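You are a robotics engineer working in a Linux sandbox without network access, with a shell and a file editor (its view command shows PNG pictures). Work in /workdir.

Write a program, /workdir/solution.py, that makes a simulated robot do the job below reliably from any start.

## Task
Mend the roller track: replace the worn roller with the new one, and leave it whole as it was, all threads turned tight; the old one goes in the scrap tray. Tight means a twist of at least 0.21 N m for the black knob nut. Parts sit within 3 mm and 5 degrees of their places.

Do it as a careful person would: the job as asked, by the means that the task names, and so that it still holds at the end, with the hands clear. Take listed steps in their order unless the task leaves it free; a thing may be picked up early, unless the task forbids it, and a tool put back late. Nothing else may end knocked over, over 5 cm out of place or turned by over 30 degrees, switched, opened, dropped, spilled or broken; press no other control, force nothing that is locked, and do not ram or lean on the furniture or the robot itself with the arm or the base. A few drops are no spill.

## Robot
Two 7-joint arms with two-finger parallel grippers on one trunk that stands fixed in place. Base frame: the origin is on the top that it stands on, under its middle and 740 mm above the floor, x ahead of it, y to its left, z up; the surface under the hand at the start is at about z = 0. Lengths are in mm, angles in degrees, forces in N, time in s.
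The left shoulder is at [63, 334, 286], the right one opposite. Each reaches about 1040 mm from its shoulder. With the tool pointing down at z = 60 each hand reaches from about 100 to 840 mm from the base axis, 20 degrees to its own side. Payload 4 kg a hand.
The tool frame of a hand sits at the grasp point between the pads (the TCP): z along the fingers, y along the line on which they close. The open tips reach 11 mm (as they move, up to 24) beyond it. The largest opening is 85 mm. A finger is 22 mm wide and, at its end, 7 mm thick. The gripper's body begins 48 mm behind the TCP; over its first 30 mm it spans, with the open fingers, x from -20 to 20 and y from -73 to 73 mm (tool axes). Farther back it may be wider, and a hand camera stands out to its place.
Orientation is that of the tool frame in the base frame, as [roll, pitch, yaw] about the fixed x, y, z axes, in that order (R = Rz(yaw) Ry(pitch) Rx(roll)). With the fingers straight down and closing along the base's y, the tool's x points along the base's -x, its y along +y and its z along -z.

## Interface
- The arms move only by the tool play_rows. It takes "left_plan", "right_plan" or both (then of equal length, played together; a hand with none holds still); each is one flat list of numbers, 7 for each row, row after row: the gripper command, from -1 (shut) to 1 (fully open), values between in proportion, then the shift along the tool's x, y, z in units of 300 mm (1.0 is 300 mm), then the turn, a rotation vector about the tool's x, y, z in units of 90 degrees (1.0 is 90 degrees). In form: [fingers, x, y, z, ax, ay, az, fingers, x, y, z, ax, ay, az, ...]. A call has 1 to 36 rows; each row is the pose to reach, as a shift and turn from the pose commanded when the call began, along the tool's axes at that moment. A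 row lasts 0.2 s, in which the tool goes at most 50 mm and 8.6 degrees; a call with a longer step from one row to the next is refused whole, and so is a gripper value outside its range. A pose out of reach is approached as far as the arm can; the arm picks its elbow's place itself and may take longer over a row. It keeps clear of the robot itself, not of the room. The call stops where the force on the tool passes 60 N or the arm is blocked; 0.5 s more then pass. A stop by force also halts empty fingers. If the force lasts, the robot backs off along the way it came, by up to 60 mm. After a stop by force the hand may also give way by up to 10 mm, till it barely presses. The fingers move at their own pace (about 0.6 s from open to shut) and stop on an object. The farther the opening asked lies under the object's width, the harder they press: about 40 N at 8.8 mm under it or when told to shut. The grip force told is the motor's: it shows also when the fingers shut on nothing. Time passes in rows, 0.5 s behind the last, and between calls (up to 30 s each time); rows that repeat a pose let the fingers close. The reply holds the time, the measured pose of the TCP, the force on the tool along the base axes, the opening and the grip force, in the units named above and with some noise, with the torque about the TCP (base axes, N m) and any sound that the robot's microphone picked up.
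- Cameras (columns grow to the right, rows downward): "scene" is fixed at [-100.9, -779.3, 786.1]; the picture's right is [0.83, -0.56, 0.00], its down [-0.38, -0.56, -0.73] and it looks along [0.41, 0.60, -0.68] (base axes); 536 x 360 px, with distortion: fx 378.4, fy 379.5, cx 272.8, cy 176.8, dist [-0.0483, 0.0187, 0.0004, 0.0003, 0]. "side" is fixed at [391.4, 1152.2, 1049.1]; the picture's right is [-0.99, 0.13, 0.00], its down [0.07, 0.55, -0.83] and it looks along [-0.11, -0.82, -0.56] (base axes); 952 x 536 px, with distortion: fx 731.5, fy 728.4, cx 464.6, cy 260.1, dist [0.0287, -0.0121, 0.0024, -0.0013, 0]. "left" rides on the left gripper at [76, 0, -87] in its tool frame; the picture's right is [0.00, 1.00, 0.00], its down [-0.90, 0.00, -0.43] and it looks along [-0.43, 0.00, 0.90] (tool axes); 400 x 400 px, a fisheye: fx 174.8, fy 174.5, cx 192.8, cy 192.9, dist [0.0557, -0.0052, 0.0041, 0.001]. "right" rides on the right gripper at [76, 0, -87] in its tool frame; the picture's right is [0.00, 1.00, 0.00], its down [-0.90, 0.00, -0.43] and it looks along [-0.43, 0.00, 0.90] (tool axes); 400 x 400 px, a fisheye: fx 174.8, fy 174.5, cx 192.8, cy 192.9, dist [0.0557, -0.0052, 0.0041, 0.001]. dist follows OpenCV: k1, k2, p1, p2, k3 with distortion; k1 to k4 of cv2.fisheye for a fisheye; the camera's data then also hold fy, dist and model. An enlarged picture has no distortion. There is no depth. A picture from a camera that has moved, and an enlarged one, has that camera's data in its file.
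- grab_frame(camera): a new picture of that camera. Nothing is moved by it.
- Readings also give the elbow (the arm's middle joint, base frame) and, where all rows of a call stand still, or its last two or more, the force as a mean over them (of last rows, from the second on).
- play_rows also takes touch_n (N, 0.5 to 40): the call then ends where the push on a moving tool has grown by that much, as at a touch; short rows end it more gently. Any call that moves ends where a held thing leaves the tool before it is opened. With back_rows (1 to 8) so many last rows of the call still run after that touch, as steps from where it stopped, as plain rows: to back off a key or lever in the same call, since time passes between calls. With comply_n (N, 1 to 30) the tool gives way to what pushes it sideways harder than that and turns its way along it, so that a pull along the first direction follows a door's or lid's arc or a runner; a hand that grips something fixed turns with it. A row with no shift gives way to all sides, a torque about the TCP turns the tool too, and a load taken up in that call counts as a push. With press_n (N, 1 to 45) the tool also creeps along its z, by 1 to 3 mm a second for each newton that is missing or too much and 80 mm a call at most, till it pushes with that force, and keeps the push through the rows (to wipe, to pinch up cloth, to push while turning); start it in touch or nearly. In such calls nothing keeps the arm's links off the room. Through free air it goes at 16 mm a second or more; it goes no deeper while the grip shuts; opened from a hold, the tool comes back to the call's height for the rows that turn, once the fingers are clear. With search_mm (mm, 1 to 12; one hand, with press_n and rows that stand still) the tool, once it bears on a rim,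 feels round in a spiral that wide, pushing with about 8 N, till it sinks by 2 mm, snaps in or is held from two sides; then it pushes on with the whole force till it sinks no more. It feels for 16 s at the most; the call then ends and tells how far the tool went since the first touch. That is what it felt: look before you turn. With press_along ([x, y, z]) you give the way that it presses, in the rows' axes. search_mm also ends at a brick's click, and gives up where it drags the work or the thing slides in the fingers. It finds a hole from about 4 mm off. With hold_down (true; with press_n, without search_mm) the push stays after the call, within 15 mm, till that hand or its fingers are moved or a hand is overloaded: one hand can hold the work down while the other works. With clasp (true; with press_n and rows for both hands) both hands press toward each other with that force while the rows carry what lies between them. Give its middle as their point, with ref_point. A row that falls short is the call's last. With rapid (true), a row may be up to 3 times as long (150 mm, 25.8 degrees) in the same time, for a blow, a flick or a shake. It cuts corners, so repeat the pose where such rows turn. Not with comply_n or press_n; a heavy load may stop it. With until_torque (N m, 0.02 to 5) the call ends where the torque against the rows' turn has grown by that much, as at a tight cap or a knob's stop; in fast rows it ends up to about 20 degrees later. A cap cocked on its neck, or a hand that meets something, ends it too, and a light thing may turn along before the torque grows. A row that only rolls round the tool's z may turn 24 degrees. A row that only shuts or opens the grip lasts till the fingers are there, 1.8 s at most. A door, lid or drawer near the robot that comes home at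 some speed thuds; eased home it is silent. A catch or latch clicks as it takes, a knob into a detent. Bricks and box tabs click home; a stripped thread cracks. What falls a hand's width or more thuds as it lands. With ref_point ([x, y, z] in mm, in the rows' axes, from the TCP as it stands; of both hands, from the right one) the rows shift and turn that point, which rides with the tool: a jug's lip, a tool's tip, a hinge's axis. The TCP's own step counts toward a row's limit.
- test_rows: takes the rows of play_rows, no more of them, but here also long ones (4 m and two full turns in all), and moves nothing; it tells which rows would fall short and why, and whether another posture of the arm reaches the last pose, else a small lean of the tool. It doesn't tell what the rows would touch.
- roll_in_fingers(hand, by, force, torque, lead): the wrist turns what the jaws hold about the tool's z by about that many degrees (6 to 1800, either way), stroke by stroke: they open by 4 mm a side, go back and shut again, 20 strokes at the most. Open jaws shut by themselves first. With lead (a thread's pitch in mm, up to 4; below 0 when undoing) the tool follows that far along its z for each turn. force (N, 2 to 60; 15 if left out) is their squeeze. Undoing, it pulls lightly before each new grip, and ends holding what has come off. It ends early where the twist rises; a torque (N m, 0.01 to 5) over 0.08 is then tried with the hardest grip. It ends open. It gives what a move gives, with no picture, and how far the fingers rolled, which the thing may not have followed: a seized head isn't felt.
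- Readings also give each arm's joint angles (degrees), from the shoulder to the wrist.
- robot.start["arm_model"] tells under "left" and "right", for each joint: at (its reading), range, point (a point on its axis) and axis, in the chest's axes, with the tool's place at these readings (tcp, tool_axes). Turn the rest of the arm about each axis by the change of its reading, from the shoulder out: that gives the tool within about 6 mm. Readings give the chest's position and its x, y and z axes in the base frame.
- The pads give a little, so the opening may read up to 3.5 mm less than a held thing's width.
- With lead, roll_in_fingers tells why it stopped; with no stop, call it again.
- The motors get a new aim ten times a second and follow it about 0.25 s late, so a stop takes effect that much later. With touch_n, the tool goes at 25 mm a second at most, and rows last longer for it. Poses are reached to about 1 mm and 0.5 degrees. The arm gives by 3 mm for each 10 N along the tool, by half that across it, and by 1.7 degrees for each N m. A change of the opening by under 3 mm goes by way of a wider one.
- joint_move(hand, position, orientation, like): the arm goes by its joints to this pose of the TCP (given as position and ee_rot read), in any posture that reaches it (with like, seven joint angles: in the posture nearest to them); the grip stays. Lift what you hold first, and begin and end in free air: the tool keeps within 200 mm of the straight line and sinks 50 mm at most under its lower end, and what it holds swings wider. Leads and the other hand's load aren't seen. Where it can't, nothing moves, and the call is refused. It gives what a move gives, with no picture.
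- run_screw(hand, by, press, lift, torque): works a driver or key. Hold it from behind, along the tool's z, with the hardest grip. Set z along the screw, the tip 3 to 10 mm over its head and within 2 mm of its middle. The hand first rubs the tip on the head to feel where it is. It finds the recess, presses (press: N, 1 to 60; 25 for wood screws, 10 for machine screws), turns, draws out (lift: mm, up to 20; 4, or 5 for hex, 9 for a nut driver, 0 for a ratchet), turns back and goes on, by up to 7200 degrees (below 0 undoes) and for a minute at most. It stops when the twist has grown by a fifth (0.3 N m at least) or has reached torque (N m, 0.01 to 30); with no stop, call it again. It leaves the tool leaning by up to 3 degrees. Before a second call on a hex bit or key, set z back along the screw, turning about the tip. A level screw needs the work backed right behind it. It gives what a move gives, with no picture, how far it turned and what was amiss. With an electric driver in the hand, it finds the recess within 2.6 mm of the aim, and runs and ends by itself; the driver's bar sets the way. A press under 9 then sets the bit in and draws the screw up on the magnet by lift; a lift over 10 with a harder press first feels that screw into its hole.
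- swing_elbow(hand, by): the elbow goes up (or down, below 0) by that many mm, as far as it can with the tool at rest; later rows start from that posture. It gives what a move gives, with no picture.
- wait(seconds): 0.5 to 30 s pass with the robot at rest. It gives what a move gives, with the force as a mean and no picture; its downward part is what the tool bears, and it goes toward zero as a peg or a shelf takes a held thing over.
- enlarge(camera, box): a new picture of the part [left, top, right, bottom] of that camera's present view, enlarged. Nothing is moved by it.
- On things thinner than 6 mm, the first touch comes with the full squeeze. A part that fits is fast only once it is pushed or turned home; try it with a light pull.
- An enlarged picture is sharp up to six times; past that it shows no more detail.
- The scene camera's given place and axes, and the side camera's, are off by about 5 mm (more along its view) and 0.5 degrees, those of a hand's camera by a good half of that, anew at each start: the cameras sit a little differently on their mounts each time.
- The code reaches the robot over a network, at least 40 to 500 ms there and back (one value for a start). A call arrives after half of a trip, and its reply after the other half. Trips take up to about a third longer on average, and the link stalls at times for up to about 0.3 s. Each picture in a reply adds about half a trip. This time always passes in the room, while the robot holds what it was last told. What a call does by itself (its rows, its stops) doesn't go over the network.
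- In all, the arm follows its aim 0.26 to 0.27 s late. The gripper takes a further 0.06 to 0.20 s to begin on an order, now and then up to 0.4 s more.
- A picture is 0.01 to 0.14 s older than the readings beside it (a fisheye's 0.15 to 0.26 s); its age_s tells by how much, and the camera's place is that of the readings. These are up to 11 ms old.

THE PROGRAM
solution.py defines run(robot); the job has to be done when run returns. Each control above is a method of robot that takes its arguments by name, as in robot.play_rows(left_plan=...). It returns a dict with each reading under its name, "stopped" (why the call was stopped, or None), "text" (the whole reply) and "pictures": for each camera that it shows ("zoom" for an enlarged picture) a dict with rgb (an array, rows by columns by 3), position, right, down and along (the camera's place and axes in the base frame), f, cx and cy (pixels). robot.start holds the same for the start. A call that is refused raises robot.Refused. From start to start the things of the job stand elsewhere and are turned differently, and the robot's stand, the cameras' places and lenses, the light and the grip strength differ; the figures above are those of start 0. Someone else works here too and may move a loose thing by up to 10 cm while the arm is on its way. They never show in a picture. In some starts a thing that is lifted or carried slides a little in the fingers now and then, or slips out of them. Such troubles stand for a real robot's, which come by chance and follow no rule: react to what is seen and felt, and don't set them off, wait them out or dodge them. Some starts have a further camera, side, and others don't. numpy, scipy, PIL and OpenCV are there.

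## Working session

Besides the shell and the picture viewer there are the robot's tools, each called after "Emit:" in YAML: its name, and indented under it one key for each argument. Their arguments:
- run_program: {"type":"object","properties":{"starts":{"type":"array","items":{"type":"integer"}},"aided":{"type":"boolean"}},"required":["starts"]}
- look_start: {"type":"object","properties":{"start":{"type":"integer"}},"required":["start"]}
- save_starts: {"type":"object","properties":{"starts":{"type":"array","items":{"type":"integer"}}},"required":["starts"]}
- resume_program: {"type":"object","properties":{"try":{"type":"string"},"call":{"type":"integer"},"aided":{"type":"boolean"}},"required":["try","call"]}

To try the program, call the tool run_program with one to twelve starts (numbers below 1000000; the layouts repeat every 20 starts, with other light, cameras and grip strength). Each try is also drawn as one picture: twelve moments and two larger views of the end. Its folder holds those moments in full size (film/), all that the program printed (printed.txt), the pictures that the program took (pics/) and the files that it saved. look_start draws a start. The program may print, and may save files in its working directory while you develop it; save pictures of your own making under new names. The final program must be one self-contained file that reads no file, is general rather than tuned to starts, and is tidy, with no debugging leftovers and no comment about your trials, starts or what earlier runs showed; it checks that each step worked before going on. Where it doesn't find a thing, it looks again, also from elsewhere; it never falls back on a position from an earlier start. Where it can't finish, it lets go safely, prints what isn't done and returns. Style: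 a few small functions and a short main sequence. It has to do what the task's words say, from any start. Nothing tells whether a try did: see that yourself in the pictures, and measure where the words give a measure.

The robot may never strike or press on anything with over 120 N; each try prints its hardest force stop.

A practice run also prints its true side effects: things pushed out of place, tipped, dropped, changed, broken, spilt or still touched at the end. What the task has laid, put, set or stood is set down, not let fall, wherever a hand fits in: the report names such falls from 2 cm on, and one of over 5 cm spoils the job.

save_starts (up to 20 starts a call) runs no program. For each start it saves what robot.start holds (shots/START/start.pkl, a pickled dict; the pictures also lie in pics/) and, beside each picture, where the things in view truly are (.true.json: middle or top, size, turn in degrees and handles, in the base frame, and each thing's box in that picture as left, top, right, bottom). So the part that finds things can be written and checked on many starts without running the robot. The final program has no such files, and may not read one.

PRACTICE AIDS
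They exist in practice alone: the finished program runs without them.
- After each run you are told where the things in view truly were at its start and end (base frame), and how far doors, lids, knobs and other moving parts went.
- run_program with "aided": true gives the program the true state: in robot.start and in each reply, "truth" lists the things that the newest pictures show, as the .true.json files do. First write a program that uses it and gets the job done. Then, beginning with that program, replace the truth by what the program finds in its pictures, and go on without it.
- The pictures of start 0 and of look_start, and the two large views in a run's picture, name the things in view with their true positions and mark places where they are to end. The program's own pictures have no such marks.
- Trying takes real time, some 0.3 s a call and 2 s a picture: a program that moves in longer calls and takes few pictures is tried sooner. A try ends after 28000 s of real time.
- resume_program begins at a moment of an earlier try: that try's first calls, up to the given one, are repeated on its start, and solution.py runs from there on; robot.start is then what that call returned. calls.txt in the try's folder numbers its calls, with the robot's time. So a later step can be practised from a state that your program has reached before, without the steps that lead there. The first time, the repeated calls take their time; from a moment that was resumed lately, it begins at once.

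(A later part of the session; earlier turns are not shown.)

```bash
cd /workdir && cat dev/src/e_job.py dev/src/z_debug.py
```

```text
# ---------------------------------------------------------------- handling the parts

CARRY_Z = 100.0         # the height of a carried part's middle: just above the knobs
TIGHT = 0.36            # N m; safely above the 0.21 asked for


@dataclass(eq=False)
class Part:
    name: str
    kind: Kind
    home: np.ndarray = None     # its place in the track
    pose: np.ndarray = None     # where it was last seen or put
    seated: bool = False        # whether it is in its place; for a knob, on its stud
    turns: float = 0.0          # how many degrees a knob is unscrewed


def grip(kind, heading=0.0, lean=0.0, offset=0.0):
    """The tool's pose in a part's frame: the camera toward heading, the wrist leaning that way."""
    slant = np.sin(np.radians(lean))
    tips = frame((offset - 10 * slant, 0, 11 * abs(slant) - kind.depth), pitch=lean)
    return frame(yaw=heading) @ tips @ frame((0, 0, 23.5)) @ DOWN


def holds_for(kind):
    """Ways to hold a part, with what each costs: upright and in the middle is best."""
    if kind is KNOB:
        ways = itertools.product((0,), (0, 15, 25, 32), (0,))
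    elif kind is RAIL:
        ways = itertools.product((0, 180), (0, 15, 25, 32, 37), (0, 50))
    else:
        ways = itertools.product((0,), (0, 12, 20, -12), (0,))
    return [(6 * abs(lean) + 4 * offset, grip(kind, heading, lean, offset)) for heading, lean, offset in ways]


def alike(kind, pose):
    """Poses in which a part looks the same as in this one, with what each costs. A rail keeps its way round."""
    if kind is KNOB:
        return [(0, pose @ frame(yaw=yaw)) for yaw in range(0, 360, 30)]
    if kind is RAIL:
        return [(0, pose)]
    return [(10 * abs(roll), pose @ frame(yaw=yaw, roll=roll)) for yaw in (0, 180) for roll in (0, -20, 20)]


def balls(kind, hold):
    """Balls in the tool's frame that fill the hand and the part in it."""
    length, width, _ = kind.size
    spine = np.outer(np.linspace(-1, 1, length // 20), ((length - width) / 2, 0, 0))
    return np.vstack([HAND, np.c_[apply(inverse(hold), spine), np.full(len(spine), width / 2)]])


def above(pose, hold):
    """The tool's pose at carrying height over a part's pose."""
    return raised(pose, max(CARRY_Z - pose[2, 3], 12)) @ hold


class Bench:
    """The working arm, and what it knows of the things on the table."""

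    def __init__(self, arm, track):
        self.arm, self.track, self.room, self.parts = arm, track, None, []
        self.held, self.hold, self.tries, self.dice = None, None, 0, np.random.default_rng(0)
        self.troubles = (Unfinished, arm.robot.Refused)

    # ---- getting about

    def route(self, start, goal, shape=HAND, heights=(0, 180, 300)):
        """A way for the hand that is in reach and keeps clear of things, or None."""
        def allowed(poses):
            return self.arm.comfortable(poses).all() and self.room.clear(poses, shape, 8).all()

        ways = itertools.product(heights, (0, 1, 2), ((0, 1), (0, 0.2), (0.4, 0.6), (0.8, 1)))
        return next(filter(None, (self.arm.arch(start, goal, *way, allowed) for way in ways)), None)

    def way_to(self, goal):
        return self.route(self.arm.aim, goal) or self.arm.arch(self.arm.aim, goal, 300)

    def viewpoint(self, along, across, z, turn=0.0):
        """An upright pose over a point given in the track's frame, drawn into the arm's easy reach."""
        offset = (apply(self.track, (along, across, 0)) - self.arm.shoulder)[:2]
        offset *= np.clip(np.linalg.norm(offset), 215, 590) / np.linalg.norm(offset)
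        position = np.r_[self.arm.shoulder[:2] + offset, z]
        return frame(position, self.arm.azimuth(position) + turn) @ DOWN

    def views_from(self, spots):
        views = []
        for spot in spots:
            self.arm.glide(self.arm.arch(self.arm.aim, self.viewpoint(*spot), 0))
            views.append(self.arm.look())
        return views

    # ---- looking

    def calibrate(self, z):
        """Finds the track exactly, and with it how the hand's camera really sits. Gives the slots, worn one first."""
        views = self.views_from([(0, -15, 330)])
        self.track = find_track(views, self.track)
        views += self.views_from([(0, -15, z, turn) for turn in (-90, 90, 0)])
        track, correction, support = fit(views, TRACK, self.track, (20, 20, 0.3, 0, 0, 5), (4, 4, 4, 0.4, 0.4, 0.4))
        slots = [track @ frame((x, 0, ROLLER_Z - RAIL_Z), 90) for x in SLOTS]
        blues = [share_of(blue, views, apply(slot, np.linspace((-45, 0, 12), (45, 0, 12), 20))) for slot in slots]
        if support < 0.5 or not min(blues) < 0.35 < 0.5 < sorted(blues)[1]:
            return None
        self.track, self.arm.correction = track, correction
        return [slots[k] for k in np.argsort(blues)]

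    def survey(self, wide=False):
        """Looks over the table, from nearby or also from farther out, and maps what stands on it."""
        spots = [(-270, -40, 300), (0, -20, 300), (270, -40, 300)]
        if wide:
            spots += [(420, -120, 320, -70), (120, 40, 320, 80), (-120, 40, 320, -80), (-420, -120, 320, 70)]
        if apply(inverse(self.track), self.arm.aim[:3, 3])[0] > 0:
            spots.reverse()
        self.room = Room(self.views_from(spots), self.track)
        self.arm.mend_posture()

    def find(self, part):
        """Finds a loose thing in the last survey's pictures, or else in a wider survey's."""
        others = [other.pose for other in self.parts if other.kind is part.kind and other is not part]
        pose = self.room.locate(part.kind, part.pose, others, self.room.views, 0.45)
        if pose is None:
            self.survey(wide=True)
            pose = self.room.locate(part.kind, part.pose, others, self.room.views, SURE)
        if pose is None:
            raise Unfinished(f"the {part.name} was not found")
        part.seated = part.home is not None and distance(pose, part.home) < (9 if part.kind is KNOB else 3)
        part.pose = part.home if part.seated else pose

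    def measure(self, kind, guess, spread, within):
        """Fits a thing in a new picture from where the hand is. Gives its pose, or None if it is not near guess."""
        pose, _, support = fit([self.arm.look()], kind, guess, spread)
        return pose if support > SURE and distance(pose, guess) < within else None

    # ---- planning

    def free_spots(self, kind, source, hold):
        """Some poses on the bare table for a part held in this way, with what each costs."""
        spots, shape = grid_at(kind.size[2] / 2)[::3, ::3].reshape(-1, 3), balls(kind, hold)
        spots = spots[(apply(inverse(self.track), spots)[:, 1] < RAIL_Y + 10) & (self.room.height(spots, 16) < 0)]
        for yaw in range(0, 360, 45 if kind is KNOB else 90):
            poses = np.tile(frame(yaw=yaw_of(self.track) + yaw), (len(spots), 1, 1))
            poses[:, :3, 3] = spots
            poses = poses[self.arm.comfortable(poses @ hold)]
            room = sum(self.room.clear(poses @ hold, shape, margin).astype(int) for margin in (8, 22, 40))
            reach = np.linalg.norm(poses[:, :2, 3] - self.arm.shoulder[:2], axis=1)
            fees = np.array([np.inf, 450, 120, 0])[room] + 2 * np.maximum(abs(reach - 400) - 140, 0)
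            costs = fees + np.linalg.norm(poses[:, :3, 3] - source[:3, 3], axis=1)
            for _ in range(6):
                if np.isfinite(costs).any():
                    best = np.argmin(costs)
                    yield fees[best], poses[best]
                    costs[np.linalg.norm(poses[:, :3, 3] - poses[best, :3, 3], axis=1) < 70] = np.inf

    def fits(self, pose):
        """Whether the arm can take this pose at a part, with the hand's body clear of the tall things about."""
        return self.arm.comfortable([pose, raised(pose, 30)]).all() and self.room.clear([raised(pose, 25)], HAND[4:], 0)

    def effort(self, pick, place):
        """What a move costs. After a failed try it is shaken up, so that another way gets chosen."""
        twisted = [abs(wrap(yaw_of(pose) - self.arm.azimuth(pose[:3, 3]))) for pose in (pick, place)]
        return (distance(pick, place) + abs(wrap(yaw_of(pick) - yaw_of(place))) + sum(twisted) / 2
                + self.dice.uniform(0, 80 * self.tries))

    def choose(self, part, place=None):
        """The plainest way to take a part to a place or a free spot: its pose as gripped, the hold and the target."""
        arm, kind, options = self.arm, part.kind, []
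        for cost, hold in [(0, self.hold)] if self.held else holds_for(kind):
            sources = [(0, arm.aim @ inverse(hold))] if self.held else alike(kind, part.pose)
            sources = [(extra, source) for extra, source in sources if self.fits(source @ hold)]
            if sources:
                targets = self.free_spots(kind, part.pose, hold) if place is None else alike(kind, place)
                options += [(cost + extra + fee + self.effort(source @ hold, target @ hold), source, hold, target)
                            for fee, target in targets if self.fits(target @ hold) for extra, source in sources]
        options.sort(key=lambda option: option[0])
        for heights in ((0,), (180, 300)):
            routes = ((option, self.route(above(*option[1:3]), above(option[3], option[2]), balls(kind, option[2]),
                                          heights)) for option in options)
            for (_, source, hold, target), poses in itertools.islice(filter(lambda entry: entry[1], routes), 30):
                if arm.reaches(self.way_to(above(source, hold)) + [source @ hold], poses + [target @ hold]):
                    return source, hold, target
        raise Unfinished(f"there is no way to move the {part.name}")

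    # ---- picking up and setting down

    def check_grip(self, part):
        if not self.arm.holds(part.kind):
            part.seated = False
            raise Unfinished(f"the {part.name} is not in the fingers")

    def grasp(self, part, pick):
        """Goes down onto a part and shuts the fingers on it."""
        self.arm.feel(pick, force=6)
        if distance(self.arm.pose, pick) < 3.5:
            self.arm.fingers(SHUT)
        self.check_grip(part)

    def lift(self, part, hold):
        start = self.arm.aim
        if not (self.arm.feel(above(start @ inverse(hold), hold), force=20) and self.arm.holds(part.kind)):
            if self.arm.holds(part.kind):
                self.arm.feel(start, force=20)
            raise Unfinished(f"the {part.name} did not come up")
        self.held, self.hold, part.seated = part, hold, False

    def pick_up(self, part, place=None):
        """Grips and lifts a part in a way that suits where it is to go. Gives its pose there."""
        source, hold, target = self.choose(part, place)
        self.arm.glide(self.way_to(above(source, hold)))
        if not (part.kind is WORN and part.seated):             # it hardly shows against the track's frame
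            seen = self.measure(part.kind, part.pose, LYING, within=12)
            if seen is None:
                part.seated = False
                raise Unfinished(f"the {part.name} is no longer where it was")
            source, part.pose = seen @ inverse(part.pose) @ source, seen
            self.arm.move(above(source, hold))
        self.grasp(part, source @ hold)
        if part.kind in (RAIL, ROLLER) and self.measure(part.kind, source, HELD, within=6) is None:
            part.seated = False
            raise Unfinished(f"the {part.name} is not gripped where it should be")
        self.lift(part, hold)
        return target

    def carry(self, target):
        arm, goal = self.arm, above(target, self.hold)
        arm.glide(self.route(arm.aim, goal, balls(self.held.kind, self.hold)) or arm.arch(arm.aim, goal, 0))

    def lower(self, target, snug):
        """Lowers the held part till it rests, feeling for the hole if it is to fit. Gives whether it got down."""
        arm, goal = self.arm, target @ self.hold
        arm.move(above(target, self.hold))
        arm.feel(raised(goal, -5), force=4, step=3)
        for searches in range(3):
            self.check_grip(self.held)
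            if (arm.pose - goal)[2, 3] < 4:
                return True
            if snug and searches < 2:
                arm.feel_for_hole()
        arm.feel(above(target, self.hold), force=20)
        return False

    def allow_for_slide(self, least):
        """Looks how the held part lies in the fingers, and goes by that if it is off by more than least."""
        kind, expected = self.held.kind, self.arm.pose @ inverse(self.hold)
        seen = self.measure(kind, expected, (3, 3, 3, 0, 0, 0) if kind is KNOB else HELD, within=25)
        if seen is not None and np.linalg.norm(vector_of(inverse(expected) @ seen)) > least:
            self.hold = inverse(seen) @ self.arm.pose

    def deliver(self, target, snug=False):
        """Carries the held part to target and sets it down."""
        part = self.held
        self.carry(target)
        for least in (2, 0, 0):
            self.check_grip(part)
            if snug:
                self.allow_for_slide(least)
            if self.lower(target, snug):
                self.let_go()
                part.pose = levelled(target)
                return
        raise Unfinished(f"the {part.name} does not go down into its place")

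    def lay_aside(self):
        self.deliver(self.choose(self.held)[2])

    def let_go(self):
        if self.held:
            self.held.pose, self.held = levelled(self.arm.pose @ inverse(self.hold)), None
        self.arm.fingers(OPEN)
        self.arm.follow(self.arm.way(self.arm.aim, raised(self.arm.aim, max(125 - self.arm.aim[2, 3], 0)), step=20))

    def recover(self):
        """Sets down whatever is in the hand, on a free spot or else right below, and takes the hand up."""
        try:
            if self.held and self.arm.holds(self.held.kind):
                self.lay_aside()
        except self.troubles:
            if self.held and self.arm.holds(self.held.kind):
                self.arm.feel(raised(self.arm.aim, 20 - self.arm.aim[2, 3]), force=4, step=3)
        self.let_go()

    # ---- turning the knobs

    def round_stud(self, knob, lean, angles):
        """Poses of the hand on a knob at its present height, turned by these angles from facing outward."""
        centre = knob.home[:3, 3] + (0, 0, np.clip(knob.turns / 360, 0, THREAD))
        return [frame(centre) @ grip(KNOB, self.arm.azimuth(centre) + angle, lean) for angle in angles]

    def take_hold(self, knob, side):
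        """Grips a knob at one side of a stroke, with the least lean that leaves room. Gives lean and half stroke."""
        for lean in (0, 10, 15, 20, 25, 30, 35):
            angles = np.arange(-140, 141, 10)
            awkward = angles[~self.arm.comfortable(self.round_stud(knob, lean, angles))]
            half = min([*(abs(awkward) - 10), 70 if lean else 140])
            stroke = self.round_stud(knob, lean, np.linspace(side * half, -side * half, 15))
            over = raised(stroke[0], CARRY_Z - KNOB_Z)
            if half >= 60 and self.arm.reaches(self.way_to(over), stroke):
                self.arm.glide(self.way_to(over))
                self.grasp(knob, stroke[0])
                return lean, half
        raise Unfinished(f"the {knob.name} is out of reach")

    def regrip(self, knob, lean, angle):
        """Opens the fingers at the end of a stroke and grips the knob again at its beginning."""
        back = self.round_stud(knob, lean, [angle, *steps(angle, -angle, 8.4 if lean else 23.5), -angle, -angle])
        self.arm.follow([self.arm.aim, *back], [OPEN] * len(back) + [SHUT])
        self.check_grip(knob)

    def unscrew(self, knob):
        """Turns a knob, stroke by stroke, till a light pull lifts it."""
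        lean, half = self.take_hold(knob, -1)
        while knob.turns < 2 * 360 * THREAD:
            stroke = self.round_stud(knob, lean, steps(-half, half, 8.4 if lean else 23.5))
            pulled = self.arm.follow(stroke + [raised(stroke[-1], 5)] * 2)
            knob.turns += 2 * half
            if pulled and (self.arm.aim - self.arm.pose)[2, 3] < 2 and self.arm.holds(KNOB):
                knob.turns = 360 * THREAD
                return self.lift(knob, grip(KNOB, lean=lean))
            self.regrip(knob, lean, half)
        raise Unfinished(f"the {knob.name} does not come off")

    def run_down(self, knob):
        """Turns a knob down: swiftly while it runs free, in small steps once it resists. Gives whether it is tight."""
        arm, centre, twists = self.arm, knob.home[:3, 3], []
        lean, half = self.take_hold(knob, 1)
        while knob.turns > -720:
            if twists or not arm.follow(self.round_stud(knob, lean, steps(half, -half, 8.4)), until_torque=0.3):
                for angle in steps(wrap(yaw_of(arm.aim) - arm.azimuth(centre)), -half, 5):
                    arm.follow(self.round_stud(knob, lean, [angle]))
                    twists.append(arm.twist(centre))
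                    if sum(twists[-3:]) > 3 * TIGHT or sum(twists[-24:]) > 24 * TIGHT / 3:      # or the fingers slip
                        knob.turns -= half - angle
                        return True
                twists = twists if np.mean(twists[-6:]) > 0.08 else []
            knob.turns -= 2 * half
            self.regrip(knob, lean, -half)
        return False

    # ---- the steps of the job

    def take_off(self, part):
        """Moves a knob or a rail from the track to a free spot on the table."""
        if part.kind is KNOB and part.seated:
            self.unscrew(part)
            self.lay_aside()
        elif part.pose[2, 3] > 12:
            self.deliver(self.pick_up(part))

    def scrap(self, worn, tray):
        """Lays the worn roller in the tray, and checks that it lies there."""
        self.find(tray)
        if inside(worn.pose, tray.pose):
            return
        spot = inverse(tray.pose) @ self.pick_up(worn, tray.pose)
        self.carry(tray.pose @ spot)
        seen = self.room.locate(TRAY, tray.pose, [], [self.arm.look()], 0.45)
        if seen is not None and distance(seen, tray.pose) > 8:
            tray.pose = seen
        self.deliver(tray.pose @ spot)
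        views = [self.arm.look()]
        if not inside(*(self.room.locate(part.kind, part.pose, [], views, SURE) for part in (worn, tray))):
            raise Unfinished(f"the {worn.name} is not seen in the tray")

    def put_in(self, part):
        """Seats a rail or the new roller in the track, and checks that it lies there."""
        if not part.seated:
            self.deliver(self.pick_up(part, part.home), snug=True)
            if self.measure(part.kind, part.home, LYING, within=3) is None:
                raise Unfinished(f"the {part.name} is not seen in its place")
            part.seated = True

    def screw_on(self, knob):
        """Sets a knob on its stud and tightens it. If it jams early or never grips, it comes off again."""
        if not knob.seated:
            self.deliver(self.pick_up(knob, raised(knob.home, THREAD)), snug=True)
            knob.seated = True
        tight = self.run_down(knob)
        self.let_go()
        if not tight or knob.turns > 360:
            self.take_off(knob)
            raise Unfinished(f"the {knob.name} does not run down its thread")

    def do(self, step, part, *more):
        """Does a step after a new look at the table, and starts it over if it goes wrong."""
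        for self.tries in range(7):
            try:
                self.survey(wide=self.tries > 1)
                if not part.seated:
                    self.find(part)
                return step(part, *more)
            except self.troubles as trouble:
                print(f"Trouble: {trouble}.")
                self.recover()
        raise Unfinished("a step went wrong again and again")


# ---------------------------------------------------------------- the job

def share_of(colour, views, points):
    """How much of these points shows in a colour, over all pictures that see them."""
    shares = [colour(view.sample(pixels[None]))[0][seen] for view in views for pixels, seen in [view.project(points)]]
    return np.concatenate([*shares, [0.5]]).mean()


def inside(pose, tray):
    return pose is not None and tray is not None and (abs(apply(inverse(tray), pose[:3, 3])) < (70, 45, 12)).all()


def find_track(views, known=None):
    """The track's rough pose, with its y away from the robot; the one known so far if the pictures show none."""
    for pose in candidates(views, TRACK, RAIL_Z + 4)[:1]:
        return raised(pose, -4) @ frame(yaw=0 if pose[:2, 1] @ pose[:2, 3] > 0 else 180)
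    return known


def set_up(robot):
    """Finds the track, parks the arm that is farther from it and gives the other one's bench."""
    arms = [Arm(robot, side) for side in ("left", "right")]
    track = find_track([View(picture) for picture in robot.start["pictures"].values()])
    for arm in arms:
        if track is None:
            arm.unfold(frame((330, 0.7 * arm.shoulder[1], 420)) @ DOWN)
            track = find_track([arm.look(), View(robot.grab_frame(camera="scene")["pictures"]["scene"])])
    if track is None:
        raise Unfinished("the track was not found")
    arm, idle = sorted(arms, key=lambda arm: abs(arm.shoulder[1] - track[1, 3]))
    side = np.sign(idle.shoulder[1])
    idle.unfold(frame((160, 680 * side, 400), 75 * side) @ DOWN)
    bench = Bench(arm, track)
    arm.unfold(bench.viewpoint(0, -15, 330))
    return bench


def list_steps(bench):
    """Takes stock of the track's parts. Gives the steps of the job: what each does, how, and to what."""
    slots = bench.calibrate(150) or bench.calibrate(190) or bench.calibrate(230)
    if not slots:
        raise Unfinished("the rails and the worn roller could not be made out")
    sides = (("near", -RAIL_Y), ("far", RAIL_Y))
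    knobs = [Part(f"{name} knob", KNOB, bench.track @ frame((0, y, KNOB_Z - RAIL_Z))) for name, y in sides]
    rails = [Part(f"{name} rail", RAIL, bench.track @ frame((0, y, 0))) for name, y in sides]
    worn = Part("worn roller", WORN, slots[0])
    bench.parts = [*knobs, *rails, worn, *(Part("roller", ROLLER, slot) for slot in slots[1:])]
    for part in bench.parts:
        part.pose, part.seated = part.home, True
    new, tray = Part("new roller", ROLLER, slots[0]), Part("scrap tray", TRAY)
    bench.survey()
    bench.find(new)
    bench.find(tray)
    return [*((bench.take_off, part) for part in knobs + rails),
            (bench.scrap, worn, tray),
            *((bench.put_in, part) for part in [new, *rails[::-1]]),
            *((bench.screw_on, knob) for knob in knobs[::-1])]


def run(robot):
    todo = None
    try:
        bench = set_up(robot)
        todo = list_steps(bench)
        while todo:
            bench.do(*todo[0])
            todo.pop(0)
        bench.arm.move(bench.arm.lifted(bench.arm.aim, 250))
    except (Unfinished, robot.Refused) as trouble:
        left = [f"{step.__name__.replace('_', ' ')} the {part.name}" for step, part, *_ in todo or ()]
        print(f"Stopped, as {trouble}. Not done: {'the whole job' if todo is None else ', '.join(left) or 'nothing'}.")

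# ======================= DEV ONLY =======================
import pickle, functools, traceback, builtins
np.set_printoptions(precision=1, suppress=True, linewidth=200)
_S = dict(n=0, arm=None, truth=None, quiet=0, log=[], short=[])
def _log(*a): _S['log'].append(' '.join(map(str, a)))
def print(*a): _log(_t(), '!!', *a); _S['short'].append(_t() + ' ' + ' '.join(map(str, a))[:150])
def _pp(p): return 'None' if p is None else str(np.r_[p[:3, 3], Rotation.from_matrix(p[:3, :3]).as_euler('ZYX', degrees=True)])
def _t(): return '%6.1f' % (_S['arm'].reading['time_s'] if _S['arm'] else 0)
def _look(self):
    r = self.robot.grab_frame(camera=self.side); _S['truth'] = r.get('truth'); _S['n'] += 1
    pickle.dump(dict(pic=r['pictures'][self.side], truth=r.get('truth'), corr=self.correction, tool=self.pose, gap=self.read('finger_gap')), open('v%03d.pkl' % _S['n'], 'wb'))
    return View(r['pictures'][self.side], self.correction, self.read('finger_gap'))
Arm.look = _look
_follow = Arm.follow
def _f(self, poses, openings=None, **o):
    _S['arm'] = self
    ok = _follow(self, poses, openings, **o); r = self.reading; n = self.side
    snd = [l for l in r['text'].split('\n') if 'sound' in l or 'hear' in l or 'short' in l or 'reach' in l]
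    if o or not ok or snd:
        _log(_t(), '   f', len(poses), list(o), self.coordinates(self.pose), 'lag', (poses[-1] - self.pose)[:3, 3], 'F', r[n + '_contact_force'], 'Tz', r[n + '_ft_torque'][2], 'gap', r[n + '_finger_gap'], r.get(n + '_grasp_force'),
             'J', np.round(r[n + '_joint angles']).astype(int), (r['stopped'] or '')[:130], snd or '')
    return ok
Arm.follow = _f
_names = {id(RAIL): 'guide rail', id(KNOB): 'black knob nut', id(ROLLER): 'roller', id(WORN): 'worn roller', id(TRAY): 'scrap tray'}
def _true(kind, pose):
    T = [t for t in _S['truth'] or [] if t['name'] == _names.get(id(kind)) and 'centre' in t]
    t = min(T, key=lambda t: np.linalg.norm(t['centre'] - pose[:3, 3])) if T and pose is not None else None
    return t and ('TRUE', t['centre'], t['yaw'], t['tilt'])
_fit = fit
def fit(views, kind, pose, spread, mount_spread=(0,) * 6):
    out = _fit(views, kind, pose, spread, mount_spread)
    if not _S['quiet'] or (_S['quiet'] == 1):
        _log(_t(), '  fit v%03d' % _S['n'], _names.get(id(kind), 'track'), 'guess', _pp(pose), '->', _pp(out[0]), 'sup %.2f' % out[2], _true(kind, out[0]), vector_of(out[1]).round(2).tolist() if any(mount_spread) else '')
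    if _S['quiet']: _S['quiet'] += 1
    return out
_locate = Room.locate
def _lc(self, kind, last, *a):
    _S['quiet'] = 1
    try: out = _locate(self, kind, last, *a)
    finally: k, _S['quiet'] = _S['quiet'] - 1, 0
    _log(_t(), '  locate', _names[id(kind)], k, 'fits ->', _pp(out), _true(kind, out))
    return out
Room.locate = _lc
def _trace(cls, name, show=None):
    f = getattr(cls, name)
    @functools.wraps(f)
    def g(self, *a, **k):
        label = a[0].name if a and isinstance(a[0], Part) else ''
        if show is None: _log(_t(), '>', name, label, k or '')
        out = f(self, *a, **k)
        if show: _log(_t(), ' ', name, label, show(self, a, out))
        return out
    setattr(cls, name, g)
for _n in ('take_off', 'scrap', 'put_in', 'screw_on', 'survey', 'recover'): _trace(Bench, _n)
_trace(Bench, 'choose', lambda s, a, o: 'pick %s place %s target %s' % (s.arm.coordinates(o[0] @ o[1]), s.arm.coordinates(o[2] @ o[1]), _pp(o[2])))
_trace(Bench, 'take_hold', lambda s, a, o: o)
_trace(Bench, 'run_down', lambda s, a, o: (o, round(a[0].turns)))
_trace(Bench, 'lower', lambda s, a, o: o)
_trace(Arm, 'twist', lambda s, a, o: '%.2f' % o)
_trace(Arm, 'take_posture', lambda s, a, o: (s.side, o, s.read('joint angles').round()))
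_reaches = Arm.reaches
def _r(self, *legs):
    ok = _reaches(self, *legs)
    if not ok:
        q = [pose for leg in legs for pose in leg[::-(len(leg) * len(legs) // 36 + 1)][::-1]]
        _log('     unreachable', self.coordinates(legs[0][-1]), self.coordinates(q[-1]), len(q), self.robot.test_rows(**self.plan(q, [self.opening] * 36))['text'][:260].replace('\n', ' '))
    return ok
Arm.reaches = _r
_run = run
def run(robot):
    try: _run(robot)
    except Exception: _log(traceback.format_exc()); _S['short'].append(traceback.format_exc()[-400:])
    open('log.txt', 'w').write('\n'.join(_S['log']) + '\n')
    builtins.print('\n'.join(_S['short'][-6:]), '\nEND', _t(), 'searches', sum('search_mm' in l for l in _S['log']))
```

Emit:
run_program:
  starts: [0,3,2,19]
  aided: true

```text
start 0: the program ran to its end; ended at 1330 s after 386 calls; force stops 0; side effects: none; picture: runs/018_start0/film.png
truly, at the start (base frame, mm): roller middle [290.0, -85.0, 36.0], turned -90.0 degrees; roller middle [290.0, -135.0, 36.0], turned -90.0 degrees; roller middle [290.0, -185.0, 36.0], turned -90.0 degrees; roller middle [290.0, -235.0, 36.0], turned -90.0 degrees; roller middle [256.0, 106.0, 28.0], turned -89.0 degrees; roller middle [290.0, -335.0, 36.0], turned -90.0 degrees; guide rail middle [222.0, -210.0, 54.0], turned -90.0 degrees; guide rail middle [358.0, -210.0, 54.0], turned -90.0 degrees; black knob nut middle [222.0, -210.0, 70.0], turned -90.0 degrees; black knob nut middle [358.0, -210.0, 70.0], turned -90.0 degrees; worn roller middle [290.0, -285.0, 36.0], turned -90.0 degrees; scrap tray top [300.0, -510.0, 4.0], turned -90.0 degrees; scrap tray middle [300.0, -510.0, 18.0], turned -90.0 degrees; leaflet middle [537.0, -214.0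, 133.0], turned -99.0 degrees; roller rest middle [256.0, 107.0, 17.0], turned -89.0 degrees
truly, at the end (base frame, mm): roller middle [290.0, -85.0, 36.0], turned -90.0 degrees; roller middle [290.0, -135.0, 36.0], turned -90.0 degrees; roller middle [290.0, -185.0, 36.0], turned -90.0 degrees; roller middle [290.0, -235.0, 36.0], turned -90.0 degrees; roller middle [291.0, -285.0, 36.0], turned -90.0 degrees; roller middle [290.0, -335.0, 36.0], turned -90.0 degrees; guide rail middle [221.0, -210.0, 54.0], turned -90.0 degrees; guide rail middle [358.0, -211.0, 54.0], turned -90.0 degrees; black knob nut middle [222.0, -210.0, 69.0], turned -104.0 degrees; black knob nut middle [358.0, -210.0, 69.0], turned -128.0 degrees; worn roller middle [301.0, -509.0, 18.0], turned -90.0 degrees; scrap tray top [300.0, -510.0, 4.0], turned -90.0 degrees; leaflet middle [537.0, -214.0, 133.0], turned -99.0 degrees; scrap tray middle [300.0, -510.0, 18.0], turned -90.0 degrees; roller rest middle [256.0, 106.0, 17.0], turned -89.0 degrees
 834.3 Trouble: the near rail does not go down into its place. 
END 1329.3 searches 8

start 3: the program ran to its end; ended at 816 s after 267 calls; force stops 0; side effects: none; picture: runs/018_start3/film.png
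truly, at the start (base frame, mm): roller middle [240.0, 65.0, 36.0], turned -90.0 degrees; roller middle [240.0, 15.0, 36.0], turned -90.0 degrees; roller middle [240.0, -35.0, 36.0], turned -90.0 degrees; roller middle [240.0, -85.0, 36.0], turned -90.0 degrees; roller middle [129.0, 192.0, 28.0], turned -61.0 degrees; roller middle [240.0, -185.0, 36.0], turned -90.0 degrees; guide rail middle [172.0, -60.0, 54.0], turned -90.0 degrees; guide rail middle [308.0, -60.0, 54.0], turned -90.0 degrees; black knob nut middle [172.0, -60.0, 70.0], turned -90.0 degrees; black knob nut middle [308.0, -60.0, 70.0], turned -90.0 degrees; worn roller middle [240.0, -135.0, 36.0], turned -90.0 degrees; scrap tray top [250.0, -360.0, 4.0], turned -90.0 degrees; leaflet middle [482.0, -10.0, 133.0], turned -87.0 degrees; scrap tray middle [250.0, -360.0, 18.0], turned -90.0 degrees
truly, at the end (base frame, mm): roller middle [240.0, 65.0, 36.0], turned -90.0 degrees; roller middle [240.0, 15.0, 36.0], turned -90.0 degrees; roller middle [240.0, -35.0, 36.0], turned -90.0 degrees; roller middle [240.0, -85.0, 36.0], turned -90.0 degrees; roller middle [129.0, 192.0, 28.0], turned -61.0 degrees; roller middle [240.0, -185.0, 36.0], turned -90.0 degrees; guide rail middle [316.0, -548.0, 8.0], turned 180.0 degrees; guide rail middle [315.0, 316.0, 8.0], turned 180.0 degrees; black knob nut middle [268.0, 207.0, 8.0], turned -38.0 degrees; black knob nut middle [269.0, 172.0, 8.0], turned -112.0 degrees; worn roller middle [253.0, -361.0, 18.0], turned -90.0 degrees; scrap tray top [250.0, -360.0, 4.0], turned -90.0 degrees; roller rest middle [128.0, 192.0, 17.0], turned -61.0 degrees; signal lamp middle [320.0, 470.0, 45.0], turned -90.0 degrees; contact head middle [320.0, 570.0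, 29.0], turned -90.0 degrees; thumb nut middle [175.0, 545.0, 8.0], turned -90.0 degrees
 665.5 Trouble: the arm did not get where it was sent.
 702.6 Trouble: the arm did not get where it was sent.
 739.7 Trouble: the arm did not get where it was sent.
 776.9 Trouble: the arm did not get where it was sent.
 813.7 Trouble: the arm did not get where it was sent.
 815.7 Stopped, as a step went wrong again and again. Not done: scrap the worn roller, put in the new roller, put in the far rail, put in the near rail, scre 
END  815.7 searches 0

start 2: the program ran to its end; ended at 1069 s after 346 calls; force stops 0; side effects: none; picture: runs/018_start2/film.png
truly, at the start (base frame, mm): roller middle [290.0, 115.0, 36.0], turned -90.0 degrees; roller middle [290.0, 65.0, 36.0], turned -90.0 degrees; roller middle [290.0, 15.0, 36.0], turned -90.0 degrees; roller middle [290.0, -35.0, 36.0], turned -90.0 degrees; roller middle [359.0, 240.0, 28.0], turned -124.0 degrees; roller middle [290.0, -135.0, 36.0], turned -90.0 degrees; guide rail middle [222.0, -10.0, 54.0], turned -90.0 degrees; guide rail middle [358.0, -10.0, 54.0], turned -90.0 degrees; black knob nut middle [222.0, -10.0, 70.0], turned -90.0 degrees; black knob nut middle [358.0, -10.0, 70.0], turned -90.0 degrees; worn roller middle [290.0, -85.0, 36.0], turned -90.0 degrees; scrap tray top [300.0, -310.0, 4.0], turned -90.0 degrees; leaflet middle [560.0, -121.0, 133.0], turned -98.0 degrees; scrap tray middle [300.0, -310.0, 18.0], turned -90.0 degrees; roller rest middle [360.0, 240.0, 17.0], turned -124.0 degrees
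truly, at the end (base frame, mm): roller middle [290.0, 115.0, 36.0], turned -90.0 degrees; roller middle [290.0, 65.0, 36.0], turned -90.0 degrees; roller middle [290.0, 15.0, 36.0], turned -90.0 degrees; roller middle [290.0, -35.0, 36.0], turned -90.0 degrees; roller middle [290.0, -86.0, 36.0], turned -90.0 degrees; roller middle [290.0, -135.0, 36.0], turned -90.0 degrees; guide rail middle [222.0, -11.0, 54.0], turned -90.0 degrees; guide rail middle [358.0, -10.0, 54.0], turned -90.0 degrees; black knob nut middle [222.0, -10.0, 69.0], turned -64.0 degrees; black knob nut middle [358.0, -10.0, 69.0], turned -66.0 degrees; worn roller middle [300.0, -309.0, 18.0], turned -90.0 degrees; scrap tray top [300.0, -310.0, 4.0], turned -90.0 degrees; roller rest middle [360.0, 240.0, 17.0], turned -124.0 degrees; leaflet middle [560.0, -121.0, 133.0], turned -98.0 degrees; scrap tray middle [300.0, -310.0, 18.0], turned -90.0 degrees; thumb nut middle [225.0, 595.0, 8.0], turned -90.0 degrees
 681.9 Trouble: the far knob does not go down into its place. 
END 1069.1 searches 8

start 19: the program ran to its end; ended at 1066 s after 346 calls; force stops 0; side effects: none; picture: runs/018_start19/film.png
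truly, at the start (base frame, mm): roller middle [290.0, -285.0, 36.0], turned -90.0 degrees; roller middle [290.0, -335.0, 36.0], turned -90.0 degrees; roller middle [290.0, -385.0, 36.0], turned -90.0 degrees; roller middle [290.0, -435.0, 36.0], turned -90.0 degrees; roller middle [402.0, -180.0, 28.0], turned -89.0 degrees; roller middle [290.0, -535.0, 36.0], turned -90.0 degrees; guide rail middle [222.0, -410.0, 54.0], turned -90.0 degrees; guide rail middle [358.0, -410.0, 54.0], turned -90.0 degrees; black knob nut middle [222.0, -410.0, 70.0], turned -90.0 degrees; black knob nut middle [358.0, -410.0, 70.0], turned -90.0 degrees; worn roller middle [290.0, -485.0, 36.0], turned -90.0 degrees; scrap tray top [300.0, -710.0, 4.0], turned -90.0 degrees; leaflet middle [534.0, -493.0, 133.0], turned -92.0 degrees; signal lamp middle [370.0, 120.0, 45.0], turned -90.0 degrees; roller rest middle [402.0, -179.0, 17.0], turned -89.0 degrees; contact head middle [370.0, 170.0, 29.0], turned -90.0 degrees
truly, at the end (base frame, mm): roller middle [290.0, -285.0, 36.0], turned -90.0 degrees; roller middle [290.0, -335.0, 36.0], turned -90.0 degrees; roller middle [290.0, -385.0, 36.0], turned -90.0 degrees; roller middle [290.0, -435.0, 36.0], turned -90.0 degrees; roller middle [290.0, -485.0, 36.0], turned -90.0 degrees; roller middle [290.0, -535.0, 36.0], turned -90.0 degrees; guide rail middle [222.0, -410.0, 54.0], turned -90.0 degrees; guide rail middle [358.0, -410.0, 54.0], turned -90.0 degrees; black knob nut middle [222.0, -410.0, 69.0], turned -20.0 degrees; black knob nut middle [358.0, -410.0, 69.0], turned -94.0 degrees; worn roller middle [303.0, -709.0, 18.0], turned -90.0 degrees; scrap tray top [300.0, -710.0, 4.0], turned -90.0 degrees; leaflet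 middle [534.0, -493.0, 133.0], turned -92.0 degrees; roller rest middle [402.0, -180.0, 17.0], turned -88.0 degrees; scrap tray middle [300.0, -710.0, 18.0], turned -90.0 degrees; yellow cell nest middle [275.0, 742.0, 6.0], turned -90.0 degrees
 523.2 Trouble: the worn roller is not seen in the tray. 
END 1065.7 searches 1
```

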